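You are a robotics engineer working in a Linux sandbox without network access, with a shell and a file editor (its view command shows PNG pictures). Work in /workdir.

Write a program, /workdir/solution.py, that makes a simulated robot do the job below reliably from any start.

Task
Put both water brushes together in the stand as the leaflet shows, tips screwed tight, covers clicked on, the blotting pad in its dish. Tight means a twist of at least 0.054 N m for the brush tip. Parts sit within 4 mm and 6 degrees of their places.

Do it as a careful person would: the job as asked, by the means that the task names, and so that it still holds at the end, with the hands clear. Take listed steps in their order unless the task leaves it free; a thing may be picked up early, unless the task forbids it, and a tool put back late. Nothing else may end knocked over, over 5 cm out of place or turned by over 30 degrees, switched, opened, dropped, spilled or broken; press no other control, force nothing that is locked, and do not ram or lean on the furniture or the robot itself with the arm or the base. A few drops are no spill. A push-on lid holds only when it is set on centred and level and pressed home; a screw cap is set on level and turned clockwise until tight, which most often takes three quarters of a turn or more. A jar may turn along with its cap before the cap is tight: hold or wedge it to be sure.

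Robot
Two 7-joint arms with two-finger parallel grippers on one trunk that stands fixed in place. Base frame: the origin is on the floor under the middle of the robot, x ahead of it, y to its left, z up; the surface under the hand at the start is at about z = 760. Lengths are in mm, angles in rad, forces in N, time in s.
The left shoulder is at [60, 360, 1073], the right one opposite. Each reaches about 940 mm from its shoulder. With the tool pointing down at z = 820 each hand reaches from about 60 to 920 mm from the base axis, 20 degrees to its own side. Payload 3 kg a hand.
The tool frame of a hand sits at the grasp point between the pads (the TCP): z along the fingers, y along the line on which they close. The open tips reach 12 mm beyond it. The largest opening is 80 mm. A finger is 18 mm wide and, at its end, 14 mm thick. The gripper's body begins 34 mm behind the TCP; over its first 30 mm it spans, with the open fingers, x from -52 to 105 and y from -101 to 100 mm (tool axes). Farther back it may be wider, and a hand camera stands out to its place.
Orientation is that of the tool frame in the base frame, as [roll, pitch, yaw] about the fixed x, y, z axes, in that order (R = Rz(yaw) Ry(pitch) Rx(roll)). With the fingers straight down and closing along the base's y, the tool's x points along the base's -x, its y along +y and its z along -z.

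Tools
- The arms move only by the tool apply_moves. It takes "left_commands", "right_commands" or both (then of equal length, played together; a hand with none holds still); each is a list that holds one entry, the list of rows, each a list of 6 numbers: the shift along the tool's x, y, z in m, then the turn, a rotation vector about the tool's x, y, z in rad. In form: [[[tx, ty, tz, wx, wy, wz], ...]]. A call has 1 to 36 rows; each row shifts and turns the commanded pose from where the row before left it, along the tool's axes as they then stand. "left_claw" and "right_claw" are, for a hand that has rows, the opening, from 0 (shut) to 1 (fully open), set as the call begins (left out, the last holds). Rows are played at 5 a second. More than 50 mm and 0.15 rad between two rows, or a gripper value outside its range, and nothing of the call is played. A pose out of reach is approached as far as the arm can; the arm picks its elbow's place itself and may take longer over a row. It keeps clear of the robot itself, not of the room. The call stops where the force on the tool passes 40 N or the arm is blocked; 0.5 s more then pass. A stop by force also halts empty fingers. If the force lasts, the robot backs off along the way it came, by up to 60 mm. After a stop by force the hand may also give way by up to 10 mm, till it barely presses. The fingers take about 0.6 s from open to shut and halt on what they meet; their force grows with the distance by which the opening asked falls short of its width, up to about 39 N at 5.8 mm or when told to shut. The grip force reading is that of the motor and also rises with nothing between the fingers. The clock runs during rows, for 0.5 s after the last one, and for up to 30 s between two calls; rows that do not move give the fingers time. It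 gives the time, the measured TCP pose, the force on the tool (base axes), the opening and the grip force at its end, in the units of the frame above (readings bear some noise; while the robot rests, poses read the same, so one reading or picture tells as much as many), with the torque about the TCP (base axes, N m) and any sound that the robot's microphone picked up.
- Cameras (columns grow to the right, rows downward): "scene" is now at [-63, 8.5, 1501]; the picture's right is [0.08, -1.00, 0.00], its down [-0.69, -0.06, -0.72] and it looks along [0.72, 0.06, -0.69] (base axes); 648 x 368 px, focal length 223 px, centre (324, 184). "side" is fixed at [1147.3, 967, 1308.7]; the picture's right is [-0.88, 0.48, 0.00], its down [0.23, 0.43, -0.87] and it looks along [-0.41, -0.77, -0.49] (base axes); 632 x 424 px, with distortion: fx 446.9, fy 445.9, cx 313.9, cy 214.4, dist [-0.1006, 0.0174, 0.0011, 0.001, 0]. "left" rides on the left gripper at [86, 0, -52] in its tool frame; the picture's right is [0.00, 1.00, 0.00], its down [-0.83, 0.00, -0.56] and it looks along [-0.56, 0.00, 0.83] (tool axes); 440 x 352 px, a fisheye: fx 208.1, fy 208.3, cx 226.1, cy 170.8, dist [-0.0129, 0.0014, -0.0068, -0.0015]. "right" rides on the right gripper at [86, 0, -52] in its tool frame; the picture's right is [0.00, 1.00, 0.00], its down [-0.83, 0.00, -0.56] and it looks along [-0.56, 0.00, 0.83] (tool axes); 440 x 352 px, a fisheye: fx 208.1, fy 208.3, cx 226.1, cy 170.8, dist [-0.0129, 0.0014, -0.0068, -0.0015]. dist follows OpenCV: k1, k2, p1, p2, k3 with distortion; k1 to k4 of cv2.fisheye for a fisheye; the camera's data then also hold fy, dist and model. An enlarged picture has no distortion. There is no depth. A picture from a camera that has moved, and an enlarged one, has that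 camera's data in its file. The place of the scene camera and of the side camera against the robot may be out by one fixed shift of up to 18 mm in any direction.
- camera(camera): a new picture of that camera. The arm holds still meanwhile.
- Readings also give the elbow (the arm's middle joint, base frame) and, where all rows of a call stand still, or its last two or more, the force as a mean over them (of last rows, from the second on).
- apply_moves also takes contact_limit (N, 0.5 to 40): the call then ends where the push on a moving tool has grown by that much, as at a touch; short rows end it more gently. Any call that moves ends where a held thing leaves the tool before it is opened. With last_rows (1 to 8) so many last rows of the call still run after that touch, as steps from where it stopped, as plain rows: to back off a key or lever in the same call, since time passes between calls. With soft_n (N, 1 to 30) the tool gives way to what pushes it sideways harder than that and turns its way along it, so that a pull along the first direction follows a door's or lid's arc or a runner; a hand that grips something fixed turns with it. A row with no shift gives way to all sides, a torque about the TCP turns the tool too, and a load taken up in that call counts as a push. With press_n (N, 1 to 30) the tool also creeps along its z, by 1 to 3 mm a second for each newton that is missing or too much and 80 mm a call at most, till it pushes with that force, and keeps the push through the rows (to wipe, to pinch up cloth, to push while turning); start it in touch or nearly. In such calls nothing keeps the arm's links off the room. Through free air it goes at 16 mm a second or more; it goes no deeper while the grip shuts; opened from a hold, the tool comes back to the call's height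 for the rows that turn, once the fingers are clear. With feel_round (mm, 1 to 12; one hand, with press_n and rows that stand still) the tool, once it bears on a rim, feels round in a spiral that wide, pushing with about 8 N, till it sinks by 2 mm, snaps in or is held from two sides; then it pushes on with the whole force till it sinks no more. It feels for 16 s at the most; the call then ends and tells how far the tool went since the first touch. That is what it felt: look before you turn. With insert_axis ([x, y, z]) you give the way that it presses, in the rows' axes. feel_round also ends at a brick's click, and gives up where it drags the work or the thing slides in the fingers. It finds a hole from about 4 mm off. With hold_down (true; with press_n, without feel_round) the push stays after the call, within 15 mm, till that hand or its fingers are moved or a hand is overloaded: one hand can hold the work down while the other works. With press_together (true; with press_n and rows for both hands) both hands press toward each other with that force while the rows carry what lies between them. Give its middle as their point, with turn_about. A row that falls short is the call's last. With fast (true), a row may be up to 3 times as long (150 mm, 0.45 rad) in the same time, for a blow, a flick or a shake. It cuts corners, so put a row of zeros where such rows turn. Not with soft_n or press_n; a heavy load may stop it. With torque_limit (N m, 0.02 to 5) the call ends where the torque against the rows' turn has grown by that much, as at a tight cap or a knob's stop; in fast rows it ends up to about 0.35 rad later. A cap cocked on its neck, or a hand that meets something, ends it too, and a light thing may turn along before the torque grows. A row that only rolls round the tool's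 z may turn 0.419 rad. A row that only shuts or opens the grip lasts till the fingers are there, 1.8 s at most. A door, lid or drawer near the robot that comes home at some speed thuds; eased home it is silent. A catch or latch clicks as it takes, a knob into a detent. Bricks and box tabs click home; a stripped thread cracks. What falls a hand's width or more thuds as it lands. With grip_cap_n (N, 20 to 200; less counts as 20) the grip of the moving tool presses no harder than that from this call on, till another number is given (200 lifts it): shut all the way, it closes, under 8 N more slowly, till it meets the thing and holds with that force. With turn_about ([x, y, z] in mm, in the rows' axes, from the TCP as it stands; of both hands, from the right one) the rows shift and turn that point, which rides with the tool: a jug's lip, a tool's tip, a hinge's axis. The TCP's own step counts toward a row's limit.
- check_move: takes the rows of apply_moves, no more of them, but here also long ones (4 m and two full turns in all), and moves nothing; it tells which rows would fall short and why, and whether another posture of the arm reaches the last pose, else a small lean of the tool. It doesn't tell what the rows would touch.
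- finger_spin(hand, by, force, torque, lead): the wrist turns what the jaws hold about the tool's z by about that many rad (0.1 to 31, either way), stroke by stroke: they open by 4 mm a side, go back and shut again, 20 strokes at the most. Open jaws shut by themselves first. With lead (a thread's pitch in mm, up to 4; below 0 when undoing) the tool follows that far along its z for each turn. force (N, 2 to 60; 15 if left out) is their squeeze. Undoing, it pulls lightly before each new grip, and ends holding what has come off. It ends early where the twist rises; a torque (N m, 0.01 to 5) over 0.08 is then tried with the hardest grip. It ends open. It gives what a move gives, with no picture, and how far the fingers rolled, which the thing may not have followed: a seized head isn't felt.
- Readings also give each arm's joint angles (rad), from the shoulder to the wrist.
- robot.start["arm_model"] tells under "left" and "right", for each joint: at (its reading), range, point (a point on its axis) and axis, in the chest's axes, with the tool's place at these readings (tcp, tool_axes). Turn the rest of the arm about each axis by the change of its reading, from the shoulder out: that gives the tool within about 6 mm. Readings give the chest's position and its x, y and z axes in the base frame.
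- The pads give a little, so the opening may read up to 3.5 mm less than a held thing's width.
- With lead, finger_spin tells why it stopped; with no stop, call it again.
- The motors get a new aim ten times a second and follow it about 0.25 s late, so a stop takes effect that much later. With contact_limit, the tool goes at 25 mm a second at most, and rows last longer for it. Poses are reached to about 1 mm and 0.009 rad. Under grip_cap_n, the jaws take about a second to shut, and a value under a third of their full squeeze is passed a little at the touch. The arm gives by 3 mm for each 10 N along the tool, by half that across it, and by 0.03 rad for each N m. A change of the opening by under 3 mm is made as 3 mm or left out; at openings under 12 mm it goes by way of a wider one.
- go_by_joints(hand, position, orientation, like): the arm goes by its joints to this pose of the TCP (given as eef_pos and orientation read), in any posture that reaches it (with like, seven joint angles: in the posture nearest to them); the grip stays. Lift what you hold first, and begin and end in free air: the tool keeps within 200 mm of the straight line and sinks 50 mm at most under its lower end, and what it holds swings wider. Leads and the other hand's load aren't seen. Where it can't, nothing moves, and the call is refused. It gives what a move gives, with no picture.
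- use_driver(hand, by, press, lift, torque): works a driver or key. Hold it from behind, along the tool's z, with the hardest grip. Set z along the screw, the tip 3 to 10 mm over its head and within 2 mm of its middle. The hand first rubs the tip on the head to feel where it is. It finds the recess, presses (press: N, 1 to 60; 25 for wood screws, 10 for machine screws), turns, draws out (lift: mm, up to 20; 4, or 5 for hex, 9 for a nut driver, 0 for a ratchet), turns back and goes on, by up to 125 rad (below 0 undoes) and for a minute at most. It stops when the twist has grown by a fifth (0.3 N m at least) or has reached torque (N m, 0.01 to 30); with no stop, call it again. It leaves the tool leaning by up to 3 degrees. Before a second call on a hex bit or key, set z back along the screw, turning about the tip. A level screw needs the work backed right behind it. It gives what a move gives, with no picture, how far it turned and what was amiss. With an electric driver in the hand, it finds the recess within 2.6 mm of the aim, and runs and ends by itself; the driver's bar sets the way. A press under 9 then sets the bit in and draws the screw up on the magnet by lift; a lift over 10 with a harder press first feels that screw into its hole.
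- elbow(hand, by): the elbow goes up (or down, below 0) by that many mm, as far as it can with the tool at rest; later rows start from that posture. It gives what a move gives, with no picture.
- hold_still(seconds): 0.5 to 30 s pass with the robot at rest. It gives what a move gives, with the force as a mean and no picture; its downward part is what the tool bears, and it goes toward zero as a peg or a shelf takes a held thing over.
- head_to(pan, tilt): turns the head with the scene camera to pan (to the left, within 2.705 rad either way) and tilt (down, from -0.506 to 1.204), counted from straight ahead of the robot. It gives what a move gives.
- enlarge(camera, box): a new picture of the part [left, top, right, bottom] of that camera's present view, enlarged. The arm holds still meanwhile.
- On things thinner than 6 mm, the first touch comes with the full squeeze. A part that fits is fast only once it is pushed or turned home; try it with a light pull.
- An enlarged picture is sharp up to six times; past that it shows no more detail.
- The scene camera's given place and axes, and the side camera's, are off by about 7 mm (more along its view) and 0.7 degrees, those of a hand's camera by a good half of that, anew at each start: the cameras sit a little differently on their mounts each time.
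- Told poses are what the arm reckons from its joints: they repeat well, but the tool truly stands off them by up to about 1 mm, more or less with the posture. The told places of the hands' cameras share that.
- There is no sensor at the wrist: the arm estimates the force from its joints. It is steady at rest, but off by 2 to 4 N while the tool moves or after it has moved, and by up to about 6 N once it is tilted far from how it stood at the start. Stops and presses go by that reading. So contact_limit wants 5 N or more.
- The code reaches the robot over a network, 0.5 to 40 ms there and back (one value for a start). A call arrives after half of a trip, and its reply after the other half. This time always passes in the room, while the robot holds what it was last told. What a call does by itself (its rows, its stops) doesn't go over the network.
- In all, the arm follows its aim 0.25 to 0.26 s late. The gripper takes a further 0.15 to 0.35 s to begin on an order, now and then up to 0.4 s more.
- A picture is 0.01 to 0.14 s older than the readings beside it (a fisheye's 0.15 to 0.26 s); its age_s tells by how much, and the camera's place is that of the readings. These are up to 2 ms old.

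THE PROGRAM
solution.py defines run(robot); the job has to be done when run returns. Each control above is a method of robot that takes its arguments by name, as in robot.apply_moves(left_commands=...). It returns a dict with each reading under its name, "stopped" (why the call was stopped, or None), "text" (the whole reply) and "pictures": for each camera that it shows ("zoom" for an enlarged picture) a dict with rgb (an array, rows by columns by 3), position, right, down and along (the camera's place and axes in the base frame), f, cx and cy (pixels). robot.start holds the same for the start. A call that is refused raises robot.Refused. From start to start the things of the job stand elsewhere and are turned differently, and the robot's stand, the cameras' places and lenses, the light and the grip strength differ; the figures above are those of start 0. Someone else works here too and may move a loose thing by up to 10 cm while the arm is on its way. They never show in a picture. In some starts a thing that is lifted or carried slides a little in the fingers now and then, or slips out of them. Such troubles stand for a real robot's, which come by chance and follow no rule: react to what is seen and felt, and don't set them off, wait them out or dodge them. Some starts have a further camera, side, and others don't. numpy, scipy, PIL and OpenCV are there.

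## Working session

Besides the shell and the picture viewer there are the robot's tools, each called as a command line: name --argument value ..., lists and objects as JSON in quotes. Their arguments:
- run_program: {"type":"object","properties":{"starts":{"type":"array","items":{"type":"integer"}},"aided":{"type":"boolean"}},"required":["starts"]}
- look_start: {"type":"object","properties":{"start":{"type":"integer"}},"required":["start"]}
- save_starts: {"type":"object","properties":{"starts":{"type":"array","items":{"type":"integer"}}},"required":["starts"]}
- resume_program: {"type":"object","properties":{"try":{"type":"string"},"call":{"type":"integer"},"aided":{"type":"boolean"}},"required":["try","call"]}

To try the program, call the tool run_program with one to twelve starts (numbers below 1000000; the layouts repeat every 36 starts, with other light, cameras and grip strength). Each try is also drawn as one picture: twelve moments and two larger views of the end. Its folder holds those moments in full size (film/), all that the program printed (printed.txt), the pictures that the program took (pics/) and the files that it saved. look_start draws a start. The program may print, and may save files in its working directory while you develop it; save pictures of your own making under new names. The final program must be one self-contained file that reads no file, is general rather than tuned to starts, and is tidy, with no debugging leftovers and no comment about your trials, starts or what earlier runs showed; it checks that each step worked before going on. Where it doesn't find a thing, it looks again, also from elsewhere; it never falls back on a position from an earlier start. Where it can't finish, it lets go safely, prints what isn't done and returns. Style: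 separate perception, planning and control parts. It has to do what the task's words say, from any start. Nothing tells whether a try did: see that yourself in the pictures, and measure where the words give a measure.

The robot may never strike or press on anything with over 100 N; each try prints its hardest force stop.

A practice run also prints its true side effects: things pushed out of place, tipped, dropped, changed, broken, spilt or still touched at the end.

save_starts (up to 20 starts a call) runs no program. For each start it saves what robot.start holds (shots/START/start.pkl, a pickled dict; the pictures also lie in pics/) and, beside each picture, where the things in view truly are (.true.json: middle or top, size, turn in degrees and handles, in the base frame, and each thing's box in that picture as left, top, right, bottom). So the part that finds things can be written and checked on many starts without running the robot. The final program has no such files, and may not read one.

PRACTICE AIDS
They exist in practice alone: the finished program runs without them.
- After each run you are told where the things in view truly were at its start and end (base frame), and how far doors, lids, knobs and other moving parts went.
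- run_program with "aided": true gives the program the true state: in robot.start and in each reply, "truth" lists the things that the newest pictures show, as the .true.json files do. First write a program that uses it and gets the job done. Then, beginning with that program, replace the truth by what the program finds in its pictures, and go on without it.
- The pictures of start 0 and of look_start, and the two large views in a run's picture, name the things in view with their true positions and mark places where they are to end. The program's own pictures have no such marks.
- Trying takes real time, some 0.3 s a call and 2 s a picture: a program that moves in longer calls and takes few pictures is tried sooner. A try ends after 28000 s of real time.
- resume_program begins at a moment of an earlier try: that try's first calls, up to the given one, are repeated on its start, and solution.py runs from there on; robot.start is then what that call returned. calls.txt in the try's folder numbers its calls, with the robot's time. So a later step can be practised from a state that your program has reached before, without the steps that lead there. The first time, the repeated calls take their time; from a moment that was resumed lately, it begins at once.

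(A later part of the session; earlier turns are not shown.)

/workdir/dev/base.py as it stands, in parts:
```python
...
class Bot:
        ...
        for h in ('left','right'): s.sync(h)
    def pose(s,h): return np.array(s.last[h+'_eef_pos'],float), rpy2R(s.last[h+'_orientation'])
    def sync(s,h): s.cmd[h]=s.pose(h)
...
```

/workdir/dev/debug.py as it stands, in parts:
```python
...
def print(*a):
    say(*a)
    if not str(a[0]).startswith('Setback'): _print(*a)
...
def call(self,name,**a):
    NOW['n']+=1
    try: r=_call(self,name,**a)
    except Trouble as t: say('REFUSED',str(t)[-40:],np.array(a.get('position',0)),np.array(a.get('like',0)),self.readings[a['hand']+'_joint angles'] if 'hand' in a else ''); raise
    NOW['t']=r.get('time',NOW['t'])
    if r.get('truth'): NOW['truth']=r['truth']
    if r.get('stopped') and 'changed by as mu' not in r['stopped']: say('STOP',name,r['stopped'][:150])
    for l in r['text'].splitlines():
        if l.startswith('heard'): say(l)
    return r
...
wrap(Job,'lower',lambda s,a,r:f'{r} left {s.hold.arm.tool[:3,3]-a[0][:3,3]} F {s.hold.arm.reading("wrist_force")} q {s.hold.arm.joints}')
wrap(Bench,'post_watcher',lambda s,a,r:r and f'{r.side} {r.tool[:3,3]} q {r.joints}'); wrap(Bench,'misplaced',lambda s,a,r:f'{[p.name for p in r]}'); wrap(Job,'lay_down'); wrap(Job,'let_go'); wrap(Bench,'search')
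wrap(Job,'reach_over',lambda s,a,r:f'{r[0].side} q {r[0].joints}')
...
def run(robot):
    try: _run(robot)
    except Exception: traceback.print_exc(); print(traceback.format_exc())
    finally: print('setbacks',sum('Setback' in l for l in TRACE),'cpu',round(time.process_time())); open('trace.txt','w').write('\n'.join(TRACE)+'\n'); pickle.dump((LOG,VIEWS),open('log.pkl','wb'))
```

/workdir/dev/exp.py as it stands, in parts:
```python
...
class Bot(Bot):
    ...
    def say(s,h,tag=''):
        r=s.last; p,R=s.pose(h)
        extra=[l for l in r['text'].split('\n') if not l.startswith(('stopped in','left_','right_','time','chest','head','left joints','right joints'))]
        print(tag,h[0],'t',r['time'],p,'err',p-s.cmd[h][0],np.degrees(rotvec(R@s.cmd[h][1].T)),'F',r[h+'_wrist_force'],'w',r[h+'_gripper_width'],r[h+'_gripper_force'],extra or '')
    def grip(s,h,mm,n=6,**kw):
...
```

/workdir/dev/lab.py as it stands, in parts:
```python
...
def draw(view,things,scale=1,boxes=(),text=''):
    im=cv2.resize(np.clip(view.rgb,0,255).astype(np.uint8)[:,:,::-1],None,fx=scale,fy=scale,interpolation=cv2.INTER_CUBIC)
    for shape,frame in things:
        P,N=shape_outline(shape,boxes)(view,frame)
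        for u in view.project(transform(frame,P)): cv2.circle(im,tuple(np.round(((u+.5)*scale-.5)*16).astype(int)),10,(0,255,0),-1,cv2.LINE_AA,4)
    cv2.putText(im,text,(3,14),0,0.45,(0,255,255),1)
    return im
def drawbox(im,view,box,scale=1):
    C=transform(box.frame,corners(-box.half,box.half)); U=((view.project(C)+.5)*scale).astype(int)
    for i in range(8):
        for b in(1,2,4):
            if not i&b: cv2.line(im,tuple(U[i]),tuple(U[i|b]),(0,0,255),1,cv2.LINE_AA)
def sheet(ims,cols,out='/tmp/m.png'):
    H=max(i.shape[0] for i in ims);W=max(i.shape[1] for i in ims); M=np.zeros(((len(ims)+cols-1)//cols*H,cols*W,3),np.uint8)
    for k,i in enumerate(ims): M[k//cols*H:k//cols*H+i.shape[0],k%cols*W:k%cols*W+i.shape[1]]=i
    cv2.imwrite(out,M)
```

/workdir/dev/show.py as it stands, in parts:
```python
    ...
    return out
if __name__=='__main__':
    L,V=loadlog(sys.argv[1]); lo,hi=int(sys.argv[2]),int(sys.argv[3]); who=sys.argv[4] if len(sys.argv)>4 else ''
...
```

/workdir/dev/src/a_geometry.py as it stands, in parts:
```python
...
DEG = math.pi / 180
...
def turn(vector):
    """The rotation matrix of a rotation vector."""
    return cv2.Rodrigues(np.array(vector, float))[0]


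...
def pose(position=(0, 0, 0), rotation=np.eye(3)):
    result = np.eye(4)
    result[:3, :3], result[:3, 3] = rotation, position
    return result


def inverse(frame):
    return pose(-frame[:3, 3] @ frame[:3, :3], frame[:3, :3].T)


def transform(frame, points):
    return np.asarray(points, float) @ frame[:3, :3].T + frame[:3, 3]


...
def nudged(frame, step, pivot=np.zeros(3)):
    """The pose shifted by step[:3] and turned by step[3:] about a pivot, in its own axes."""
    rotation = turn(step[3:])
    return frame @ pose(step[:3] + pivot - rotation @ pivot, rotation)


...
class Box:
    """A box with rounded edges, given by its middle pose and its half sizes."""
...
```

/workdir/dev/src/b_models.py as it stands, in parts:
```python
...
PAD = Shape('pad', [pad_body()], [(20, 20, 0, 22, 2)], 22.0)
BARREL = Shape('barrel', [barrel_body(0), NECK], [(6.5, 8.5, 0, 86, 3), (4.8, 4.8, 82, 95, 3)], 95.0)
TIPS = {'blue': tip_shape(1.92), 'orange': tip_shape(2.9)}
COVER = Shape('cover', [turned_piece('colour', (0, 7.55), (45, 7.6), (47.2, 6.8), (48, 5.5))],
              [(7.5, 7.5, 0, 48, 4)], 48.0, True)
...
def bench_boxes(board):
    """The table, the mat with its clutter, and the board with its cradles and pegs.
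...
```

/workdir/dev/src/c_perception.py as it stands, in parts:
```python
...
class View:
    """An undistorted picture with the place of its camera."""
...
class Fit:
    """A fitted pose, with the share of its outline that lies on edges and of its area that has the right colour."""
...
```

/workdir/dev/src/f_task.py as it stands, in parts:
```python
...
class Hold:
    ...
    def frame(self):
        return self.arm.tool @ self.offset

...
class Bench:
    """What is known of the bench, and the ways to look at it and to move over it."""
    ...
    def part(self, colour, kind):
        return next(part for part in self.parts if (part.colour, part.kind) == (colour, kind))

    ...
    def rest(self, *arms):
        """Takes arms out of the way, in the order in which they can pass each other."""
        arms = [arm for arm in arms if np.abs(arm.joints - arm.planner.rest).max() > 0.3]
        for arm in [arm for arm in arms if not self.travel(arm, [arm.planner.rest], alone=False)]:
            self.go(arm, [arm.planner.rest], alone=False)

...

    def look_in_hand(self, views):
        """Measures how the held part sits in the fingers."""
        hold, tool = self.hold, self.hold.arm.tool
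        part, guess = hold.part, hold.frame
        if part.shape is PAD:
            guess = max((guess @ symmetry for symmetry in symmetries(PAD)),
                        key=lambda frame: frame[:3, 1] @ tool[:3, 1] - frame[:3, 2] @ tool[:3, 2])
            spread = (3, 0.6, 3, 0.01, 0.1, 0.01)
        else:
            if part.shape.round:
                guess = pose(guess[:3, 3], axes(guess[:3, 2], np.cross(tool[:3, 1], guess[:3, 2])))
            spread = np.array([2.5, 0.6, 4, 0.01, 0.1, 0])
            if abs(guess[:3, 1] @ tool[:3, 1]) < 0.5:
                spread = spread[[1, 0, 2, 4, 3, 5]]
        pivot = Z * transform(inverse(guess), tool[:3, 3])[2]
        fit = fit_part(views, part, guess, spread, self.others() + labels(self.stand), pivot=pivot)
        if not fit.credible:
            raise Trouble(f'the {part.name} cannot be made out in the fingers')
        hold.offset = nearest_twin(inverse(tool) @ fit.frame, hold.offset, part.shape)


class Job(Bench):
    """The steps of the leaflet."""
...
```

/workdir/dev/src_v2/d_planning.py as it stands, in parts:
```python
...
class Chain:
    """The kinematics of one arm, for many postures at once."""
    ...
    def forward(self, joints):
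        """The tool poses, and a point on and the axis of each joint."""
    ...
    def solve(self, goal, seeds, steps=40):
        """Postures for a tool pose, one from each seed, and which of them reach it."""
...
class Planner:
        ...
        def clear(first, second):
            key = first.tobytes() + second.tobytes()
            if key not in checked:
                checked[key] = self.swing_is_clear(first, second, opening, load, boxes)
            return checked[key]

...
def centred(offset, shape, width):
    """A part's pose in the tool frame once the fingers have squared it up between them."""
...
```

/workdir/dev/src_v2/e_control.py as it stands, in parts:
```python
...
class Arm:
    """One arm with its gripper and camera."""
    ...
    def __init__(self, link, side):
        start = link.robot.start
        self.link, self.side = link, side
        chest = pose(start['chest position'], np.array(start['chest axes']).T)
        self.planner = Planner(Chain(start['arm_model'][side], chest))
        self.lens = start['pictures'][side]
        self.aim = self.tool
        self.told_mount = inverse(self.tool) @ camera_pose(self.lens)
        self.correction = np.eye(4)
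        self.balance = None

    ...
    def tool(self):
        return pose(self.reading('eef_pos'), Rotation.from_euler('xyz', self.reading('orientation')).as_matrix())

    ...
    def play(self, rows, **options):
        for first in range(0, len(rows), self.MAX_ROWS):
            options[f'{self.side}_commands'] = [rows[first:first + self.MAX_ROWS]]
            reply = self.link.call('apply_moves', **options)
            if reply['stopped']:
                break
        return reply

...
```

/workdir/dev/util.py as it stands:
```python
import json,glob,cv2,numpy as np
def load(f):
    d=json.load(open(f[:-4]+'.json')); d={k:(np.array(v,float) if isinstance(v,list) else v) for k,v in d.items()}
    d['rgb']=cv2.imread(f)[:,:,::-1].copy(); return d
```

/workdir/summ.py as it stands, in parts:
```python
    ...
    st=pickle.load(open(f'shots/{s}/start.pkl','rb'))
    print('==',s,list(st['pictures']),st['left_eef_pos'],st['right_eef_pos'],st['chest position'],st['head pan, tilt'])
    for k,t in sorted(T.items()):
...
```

```bash
cd /workdir && grep -h -e 'NOT AT' -e Setback -e REFUSED -e STOP runs/029*/trace.txt | cut -c1-150; cat > /tmp/a.py <<'E'
exec(open('/workdir/dev/lab.py').read())
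import pickle
for s in range(12):
    L=pickle.load(open(f'/workdir/runs/029_start{s}/layout.pkl','rb'))
    T=[t for t in L['start']['truth']+L['truth'] if t['name'].startswith(('brush','blot'))]
    out=[]
    for n,f in L['parts'].items():
        c,k=n.split(); sh={'pad':PAD,'barrel':BARREL,'cover':COVER}.get(k) or TIPS[c]
        m=transform(f,sh.middle); t=min([t for t in T if k in t['name']],key=lambda t:np.linalg.norm(np.array(t['centre'])-m))
        r=L['rough'][n]
        flip='' if r is None or k=='pad' or r[:3,2]@f[:3,2]>0 else 'F'
        out.append(f"{c[0]}{k[:3]} {np.linalg.norm(np.array(t['centre'])-m):.1f}/{math.acos(np.clip(f[2,2],-1,1))/DEG-t['tilt']:.0f}{flip}{'?' if r is None else ''}")
    print(s,L['stand'][:3,3],*out)
E
python3 /tmp/a.py
```

```text
[194 235s] NOT AT ONCE blue cover False
0 [730.29  54.97 799.88] mpad 0.8/2 bbar 0.6/-0 obar 0.4/0 btip 0.6/-0 otip 0.8/-0 bcov 1.4/-1F ocov 0.6/0F
1 [780.36   5.19 799.71] mpad 1.0/7 bbar 1.4/0 obar 0.7/0 btip 0.6/0 otip 0.6/-1 bcov 1.3/-0 ocov 1.1/0
2 [679.54 -44.73 800.19] mpad 0.3/4 bbar 0.9/-0 obar 0.8/-0 btip 0.9/1 otip 0.8/-1 bcov 0.9/-0 ocov 0.8/1F
3 [779.73 105.27 799.86] mpad 0.4/0 bbar 0.5/-0 obar 0.5/-0 btip 0.8/-0 otip 0.3/-0 bcov 0.5/-0F ocov 0.4/-0F
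4 [629.69 -95.21 799.88] mpad 0.4/1 bbar 0.6/0 obar 0.3/-0 btip 0.0/-0 otip 0.6/-0 bcov 0.5/-0F ocov 0.5/0
5 [779.98 -44.56 799.36] mpad 1.6/1 bbar 0.1/-0 obar 0.8/-0 btip 0.6/0 otip 1.1/-0 bcov 1.4/-1? ocov 0.7/1F
6 [729.65   4.89 799.79] mpad 0.7/0 bbar 0.6/-0 obar 0.7/-0 btip 1.4/-1F otip 0.2/-1 bcov 1.6/-0F ocov 0.5/-0F
7 [729.17   4.99 800.  ] mpad 0.4/-0 bbar 1.1/-0 obar 0.7/-0 btip 0.7/0 otip 1.3/-0F bcov 0.6/0 ocov 1.0/-0F
8 [629.16  55.15 800.42] mpad 0.7/1 bbar 0.9/0 obar 0.9/-0F btip 0.4/0 otip 0.3/-0 bcov 1.2/-0 ocov 1.2/-0F
9 [779.68   4.45 799.95] mpad 1.0/-0 bbar 0.5/0 obar 0.5/-0 btip 1.1/0 otip 0.6/-0 bcov 0.6/-0F ocov 0.8/1
10 [679.89   5.25 799.38] mpad 1.0/0 bbar 1.1/-0 obar 0.8/0 btip 0.8/0 otip 0.8/-0 bcov 1.0/-0F ocov 0.8/-1
11 [729.35  55.2  799.5 ] mpad 0.7/1 bbar 1.4/-0 obar 1.0/0 btip 1.0/0 otip 0.9/-0 bcov 0.7/-1 ocov 1.6/-0
```

```bash
cd /workdir && cat > /tmp/b.py <<'E'
import json,glob,numpy as np,pickle
ALL={}
for s in range(36):
    T={}
    for f in glob.glob(f'shots/{s}/pics/*.true.json'):
        for t in json.load(open(f))['things']:
            if 'centre' in t: T[(t['name'],tuple(t['centre']))]=t
    T=list(T.values()); ALL[s]=T
    b=[t for t in T if t['name']=='project board'][0]['centre']; o=np.array([b[0]+30,b[1]+25,760])
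    out=[]
    for t in T:
        if t['name'] in('brush tip','brush cover','blotting pad'):
            d=np.array(t['centre'])-o; out.append(f"{t['name'].split()[1][0]}({d[0]:.0f},{d[1]:.0f},{d[2]:.0f}){'*' if d[0]>55 and t['name'][1]=='r' else ''}")
    print(s,o[:2].astype(int),*sorted(out))
pickle.dump(ALL,open('dev/truths.pkl','wb'))
E
python3 /tmp/b.py
```

```text
0 [730  55] c(-110,-119,13) c(16,211,10) p(59,128,17) t(-84,-234,11) t(64,-209,10)*
1 [780   5] c(-75,32,13) c(77,87,8)* p(-102,-122,17) t(-131,99,8) t(-18,-174,12)
2 [680 -45] c(-19,-169,14) c(-24,-243,13) p(-125,-192,16) t(-78,-63,12) t(67,112,9)*
3 [780 105] c(-146,111,8) c(-83,-33,13) p(-77,-77,17) t(-105,31,12) t(79,2,6)*
4 [630 -95] c(-36,127,14) c(-62,-144,14) p(-86,-61,17) t(-119,77,11) t(-38,166,12)
5 [780 -45] c(-51,-236,13) c(72,-13,11)* p(-112,-60,17) t(-25,140,12) t(-31,-135,12)
6 [730   5] c(-63,-179,13) c(46,121,14) p(-117,-61,17) t(-63,217,6) t(-84,-220,12)
7 [730   5] c(-111,60,13) c(-112,-96,13) p(-132,-156,15) t(-134,94,6) t(-27,203,10)
8 [630  55] c(-107,46,13) c(-79,-96,13) p(-125,153,16) t(-35,126,12) t(66,-208,10)*
9 [780   5] c(-43,154,13) c(-51,-233,13) p(-127,107,16) t(-62,-112,12) t(41,108,12)
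10 [680   5] c(-106,64,13) c(-35,142,13) p(-98,186,17) t(-150,-10,6) t(-87,-183,12)
11 [730  55] c(-106,-70,13) c(-106,106,13) p(-90,-25,17) t(-74,-173,12) t(-80,-109,12)Traceback (most recent call last):
  File "/tmp/b.py", line 9, in <module>
    b=[t for t in T if t['name']=='project board'][0]['centre']; o=np.array([b[0]+30,b[1]+25,760])
      ~~~~~~~~~~~~~~~~~~~~~~~~~~~~~~~~~~~~~~~~~~~~^^^
IndexError: list index out of range
```

```bash
cd /workdir && sed -i "s/    b=\[t for t in T if t\['name'\]=='project board'\]\[0\]\['centre'\]; o=np.array(\[b\[0\]+30,b\[1\]+25,760\])/    b=[np.array(t['centre'])+dd for nn,dd in (('project board',(30,25,0)),('brush stand',(0,28.5,0))) for t in T if t['name']==nn]\n    if not b: print(s,'?',[t['name'] for t in T]); continue\n    o=np.array([*b[0][:2],760])/" /tmp/b.py && python3 /tmp/b.py | tail -24
```

```text
12 ? ['blotting pad', 'brush barrel', 'brush barrel', 'brush tip', 'brush cover', 'brush tip', 'brush cover']
13 [680   5] c(-165,-25,7) c(-48,-183,13) p(-128,143,15) t(68,53,8)* t(69,23,8)*
14 [630 105] c(-104,-105,13) c(-89,-57,13) p(-116,39,17) t(-131,160,10) t(-34,78,12)
15 [730 -45] c(-55,-296,8) c(72,-51,10)* p(-111,-68,17) t(-34,183,12) t(-61,-195,12)
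16 ? ['blotting pad', 'brush barrel', 'brush barrel', 'brush tip', 'brush cover', 'brush tip', 'brush cover']
17 [630 105] c(-106,178,13) c(-62,-120,13) p(-91,65,17) t(-105,139,12) t(-57,-228,12)
18 [680 -45] c(-107,-43,14) c(-39,135,14) p(-87,49,17) t(-52,-184,12) t(-57,-38,12)
19 [730 -95] c(-115,-195,13) c(69,175,13)* p(-128,-145,15) t(-31,156,12) t(-67,-1,12)
20 [780 -45] c(-40,83,13) c(59,-163,13)* p(-91,-124,17) t(-98,26,12) t(71,81,11)*
21 [680  55] c(55,-147,14) c(63,45,13)* p(-82,55,17) t(-125,-115,10) t(-85,212,6)
22 [780   5] c(-68,82,13) c(10,-300,8) p(-91,-5,17) t(-20,142,12) t(49,-207,12)
23 [630 105] c(-142,168,8) c(-49,-151,13) p(-124,-48,16) t(-40,88,12) t(-43,162,12)
24 [680  55] c(-125,151,12) c(82,6,8)* p(-101,-118,17) t(-37,-137,12) t(-45,-210,12)
25 [780   5] c(-96,-58,14) c(51,-235,14) p(65,100,16) t(-66,24,12) t(46,-162,12)
26 [630 -45] c(-105,-43,13) c(-49,-259,11) p(-80,49,17) t(-68,-59,12) t(60,131,11)*
27 [680  55] c(-66,-109,13) c(-96,-265,7) p(-43,144,17) t(-128,160,9) t(-80,-221,12)
28 [780  55] c(-41,-220,13) c(79,196,7)* p(-129,41,15) t(52,-251,10) t(66,47,10)*
29 [730  55] c(-132,-231,10) c(76,85,8)* p(-103,12,17) t(-132,-148,8) t(-74,-72,12)
30 [730 -45] c(-63,108,14) c(-65,2,14) p(-129,-31,16) t(41,-176,12) t(64,47,10)*
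31 [730   5] c(-112,-147,13) c(-13,207,11) p(-132,201,15) t(-40,168,12) t(66,54,9)*
32 ? ['blotting pad', 'brush barrel', 'brush barrel', 'brush tip', 'brush cover', 'brush tip', 'brush cover', 'pen cap', 'water brush leaflet', 'pen cap', 'blue card', 'pen cap', 'harbour brush pen', 'gift box lid', 'lagoon brush pen', 'water brush cap']
33 [730  55] c(71,-71,11)* c(78,150,8)* p(-129,-135,15) t(-131,-63,6) t(-81,67,12)
34 ? ['blotting pad', 'brush barrel', 'brush barrel', 'brush tip', 'brush cover', 'brush tip', 'brush cover', 'water brush leaflet', 'sponge', 'blank white card']
35 [680  55] c(-36,-194,14) c(-87,-74,13) p(-76,-255,15) t(-75,7,12) t(47,101,12)
```

```bash
cd /workdir && cat > /tmp/c.py <<'E'
exec(open('/workdir/dev/lab.py').read())
ims=[]
for s,kind,col in ((1,'cover','blue'),(3,'tip','blue'),(5,'cover','blue'),(4,'tip','blue')):
    LOG,V=pickle.load(open(f'/workdir/runs/029_start{s}/log.pkl','rb'))
    e=[e for e in LOG if e['what']=='fit' and e['kind']==kind and e['colour']==col][-1]
    for n in e['views']: ims.append(cv2.resize(V[n]['rgb'][:,:,::-1],(400,400)))
sheet(ims,4)
E
python3 /tmp/c.py
```

```text
(no output)
```

View /tmp/m.png

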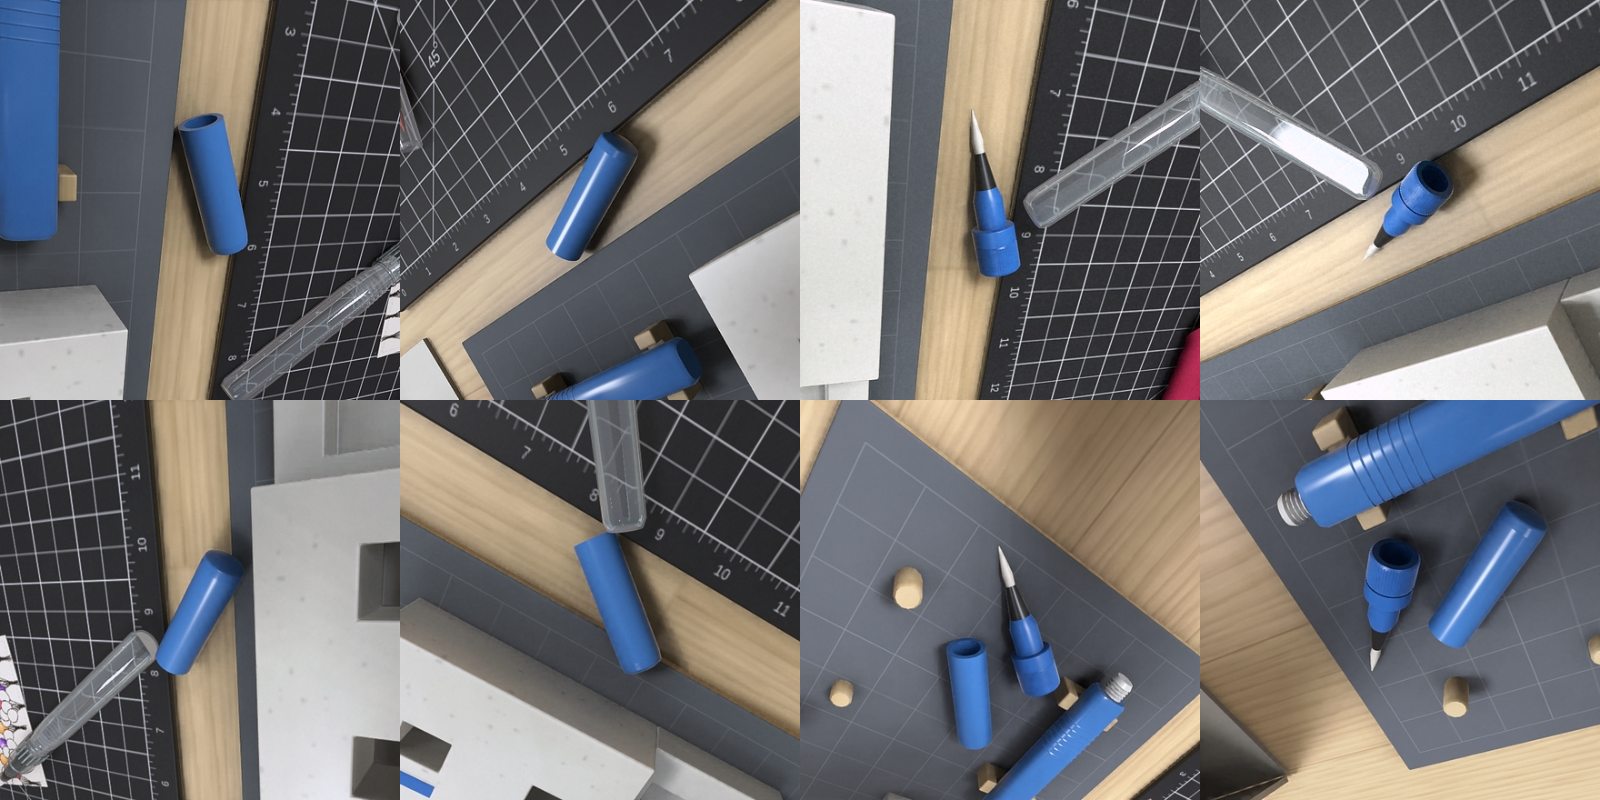

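```bash
cd /workdir && cat > dev/mock.py <<'E'
"""usage: mock.py [-v] [-seed n] layouts...   kinematic mock with perfect perception"""
exec(open('/workdir/dev/lab.py').read())
import traceback
ARGS=sys.argv[1:]; VERB='-v' in ARGS; SEED=int(ARGS[ARGS.index('-seed')+1]) if '-seed' in ARGS else 0
if '-seed' in ARGS: del ARGS[ARGS.index('-seed'):ARGS.index('-seed')+2]
W={}
def layout(s): return pickle.load(open(sorted(glob.glob(f'/workdir/runs/*_start{s}/layout.pkl'))[-1],'rb'))
class Robot:
    class Refused(Exception): pass
    def __init__(s,L):
        s.start=L['start']; chest=pose(s.start['chest position'],np.array(s.start['chest axes']).T)
        s.ch={k:Chain(s.start['arm_model'][k],chest) for k in('left','right')}
        for c in s.ch.values(): c.JOINT_MARGIN=0.02; c.LEAST_ELBOW_BEND=0.47
        s.q={k:np.array(s.start[k+'_joint angles']) for k in s.ch}; s.T={k:s.ch[k].forward(s.q[k])[0][0] for k in s.ch}; s.w={k:80. for k in s.ch}; s.n=0; s.swings=0
    def rep(s,text='',stopped=None):
        s.n+=1; r=dict(text=text,stopped=stopped)
        for k in s.ch: r.update({k+'_eef_pos':s.T[k][:3,3],k+'_orientation':Rotation.from_matrix(s.T[k][:3,:3]).as_euler('xyz'),k+'_joint angles':s.q[k],k+'_gripper_width':s.w[k]})
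        if W['held']: k,n,o=W['held']; W['true'][n]=s.T[k]@o
        return r
    def apply_moves(s,**a):
        for k in s.ch:
            if k+'_commands' not in a: continue
            if k+'_claw' in a:
                s.w[k]=a[k+'_claw']*80
                if s.w[k]==0 and W.get('taking'):
                    n,g=W['taking']; s.w[k]=g.width-1; sh=W['shape'][n]
                    o=nudged(centred(inverse(s.T[k])@W['true'][n],sh,g.width),W['rng'].normal(size=6)*(.4,.1,.4,.004,.02,.004),sh.hub); W['held']=(k,n,o); W['taking']=None
                elif W['held'] and W['held'][0]==k: W['held']=None
            for r in a[k+'_commands'][0]:
                if not any(r): continue
                s.T[k]=s.T[k]@pose(np.array(r[:3])*1000,turn(r[3:]))
                (q,),(ok,)=s.ch[k].solve(s.T[k],s.q[k]); s.q[k]=q
                if not ok: W['notes'].append('SHORT '+'<'.join(f.name for f in traceback.extract_stack()[-8:-4])); break
        return s.rep('snap' if 'press_n' in a else '')
    def go_by_joints(s,hand,position,orientation,like):
        s.T[hand]=pose(position,Rotation.from_euler('xyz',orientation).as_matrix()); s.q[hand]=s.ch[hand].solve(s.T[hand],np.array(like))[0][0]; s.swings+=1; return s.rep()
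    def finger_spin(s,**a): return s.rep('fingers rolled: 0.1 rad','twist')
    def hold_still(s,**a): return s.rep()
    head_to=hold_still
class V:
    def __init__(s,f): s.frame=f; s.screens=[]
    eye=property(lambda s:s.frame[:3,3])
Arm.look=lambda s,p:V(s.tool@s.mount)
def hv(s,t,w): s.rest(*s.arms); return V(pose((-60,0,1500)))
Bench.head_view=hv
def noisy(f,sh): return nudged(f,W['rng'].normal(size=6)*(.2,.2,.2,.004,.004,0),sh.hub)
spot_stand=lambda *a:(1,W['stand']); white_balance=lambda *a:None; fit_leaflet=lambda *a:W['leaflet']
def calibrate(v,g):
    if len(v)<5: W['notes'].append(f'cal views {len(v)}')
    return Fit(W['stand'],1.0*(len(v)>2),np.eye(4))
fit_stand=lambda *a,**k:Fit(W['stand'],1.0)
spot_parts=lambda v,parts,*a:{p:W['true'][p.name] for p in parts}
def measure_lying(v,p,*a):
    if len(v)<2: W['notes'].append(f'{len(v)} views of {p.name}')
    return noisy(W['true'][p.name],p.shape) if v else None
def fit_part(v,p,g,*a,**k):
    who=traceback.extract_stack()[-2].name
    return Fit(W['true'][p.name] if who=='look_in_hand' else g,1.0,None,1.0)
def hook(cls,name,before=None,after=None):
    f=getattr(cls,name)
    def g(s,*a,**k):
        if before: before(s,*a)
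        r=f(s,*a,**k)
        if after: after(s,r,*a)
        return r
    setattr(cls,name,g)
def tk(s,p,arm,g,*a):
    W['taking']=(p.name,g); T=p.frame@inverse(g.offset)
    b=getattr(g,'bite',0); W['steps'].append(f"{p.colour[0]}{p.kind[:3]}{'' if g.for_seating else '*'}{arm.side[0].upper()}{g.cost:.0f}"+(f'b{b:.1f}' if b<2.5 else ''))
    if VERB: print('take',p.name,arm.side,g.for_seating,'off',inverse(g.offset)[:3,3],'z',T[:3,2],f'open {g.opening:.0f} cost {g.cost:.1f} bite {b:.1f}',a[0][0])
hook(Job,'take',tk)
def ld(s,r): 
    for p in s.parts:
        if p.name==W['last']: W['true'][p.name]=p.frame
hook(Job,'lay_down',lambda s:W.update(last=s.hold.part.name),ld)
hook(Bench,'post_watcher',None,lambda s,r,*a:r is None and W['notes'].append('no watcher '+s.hold.part.name))
def play(s):
    L=layout(s); W.clear(); W.update(stand=L['stand'],leaflet=L['leaflet'],true=dict(L['parts']),held=None,notes=[],steps=[],rng=np.random.default_rng(SEED))
    r=Robot(L); W['shape']={p.name:p.shape for p in Job(r).parts}; t=time.process_time()
    global print
    import builtins
    print=lambda *a:W['notes'].append(a[0].replace('Setback: the ','')) if not VERB else builtins.print(*a)
    try: run(r)
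    except Exception: traceback.print_exc()
    print=builtins.print
    N={}
    for n in W['notes']: N[n]=N.get(n,0)+1
    print(s,f'cpu {time.process_time()-t:.0f} sw {r.swings}',*W['steps'],'|',*[f'{k}{"" if v==1 else f" x{v}"}' for k,v in N.items()],flush=True)
if __name__=='__main__':
    for s in ARGS:
        if s!='-v': play(int(s))
E
export OMP_NUM_THREADS=1 OPENBLAS_NUM_THREADS=1; (python3 dev/mock.py 0 2 4 6 8 10 & python3 dev/mock.py 1 3 5 7 9 11; wait) 2>&1 | cut -c1-330
```

```text
Still running in the background as job /tmp/bash_jobs.1000/924aef5c4ba2 (pid 4053).
```

```bash
cd /workdir && cat > /tmp/d.py <<'E'
exec(open('/workdir/dev/lab.py').read())
ims=[]
for s,kind,col in ((3,'tip','blue'),(5,'cover','blue')):
    LOG,V=pickle.load(open(f'/workdir/runs/029_start{s}/log.pkl','rb')); L=pickle.load(open(f'/workdir/runs/029_start{s}/layout.pkl','rb'))
    e=[e for e in LOG if e['what']=='fit' and e['kind']==kind and e['colour']==col][-1]
    for n in e['views']:
        d=V[n]; v=View.__new__(View); v.rgb=d['rgb'].astype(np.float32); v.frame=d['frame']; v.focal=d['focal']; v.centre=d['centre']; v.size=np.array(v.rgb.shape[1::-1]); v.screens=[]
        im=draw(v,[],1)
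        for b in bench_boxes(L['board'])[1:3]+[Box(L['board']@pose((134,26,-28),turn(Z*56*DEG)),np.array([48,7,7.]))]: drawbox(im,v,b)
        ims.append(cv2.resize(im,(450,450)))
sheet(ims,4)
E
python3 /tmp/d.py; cat /tmp/bash_jobs.1000/924aef5c4ba2/stdout
```

```text
(no output)
```

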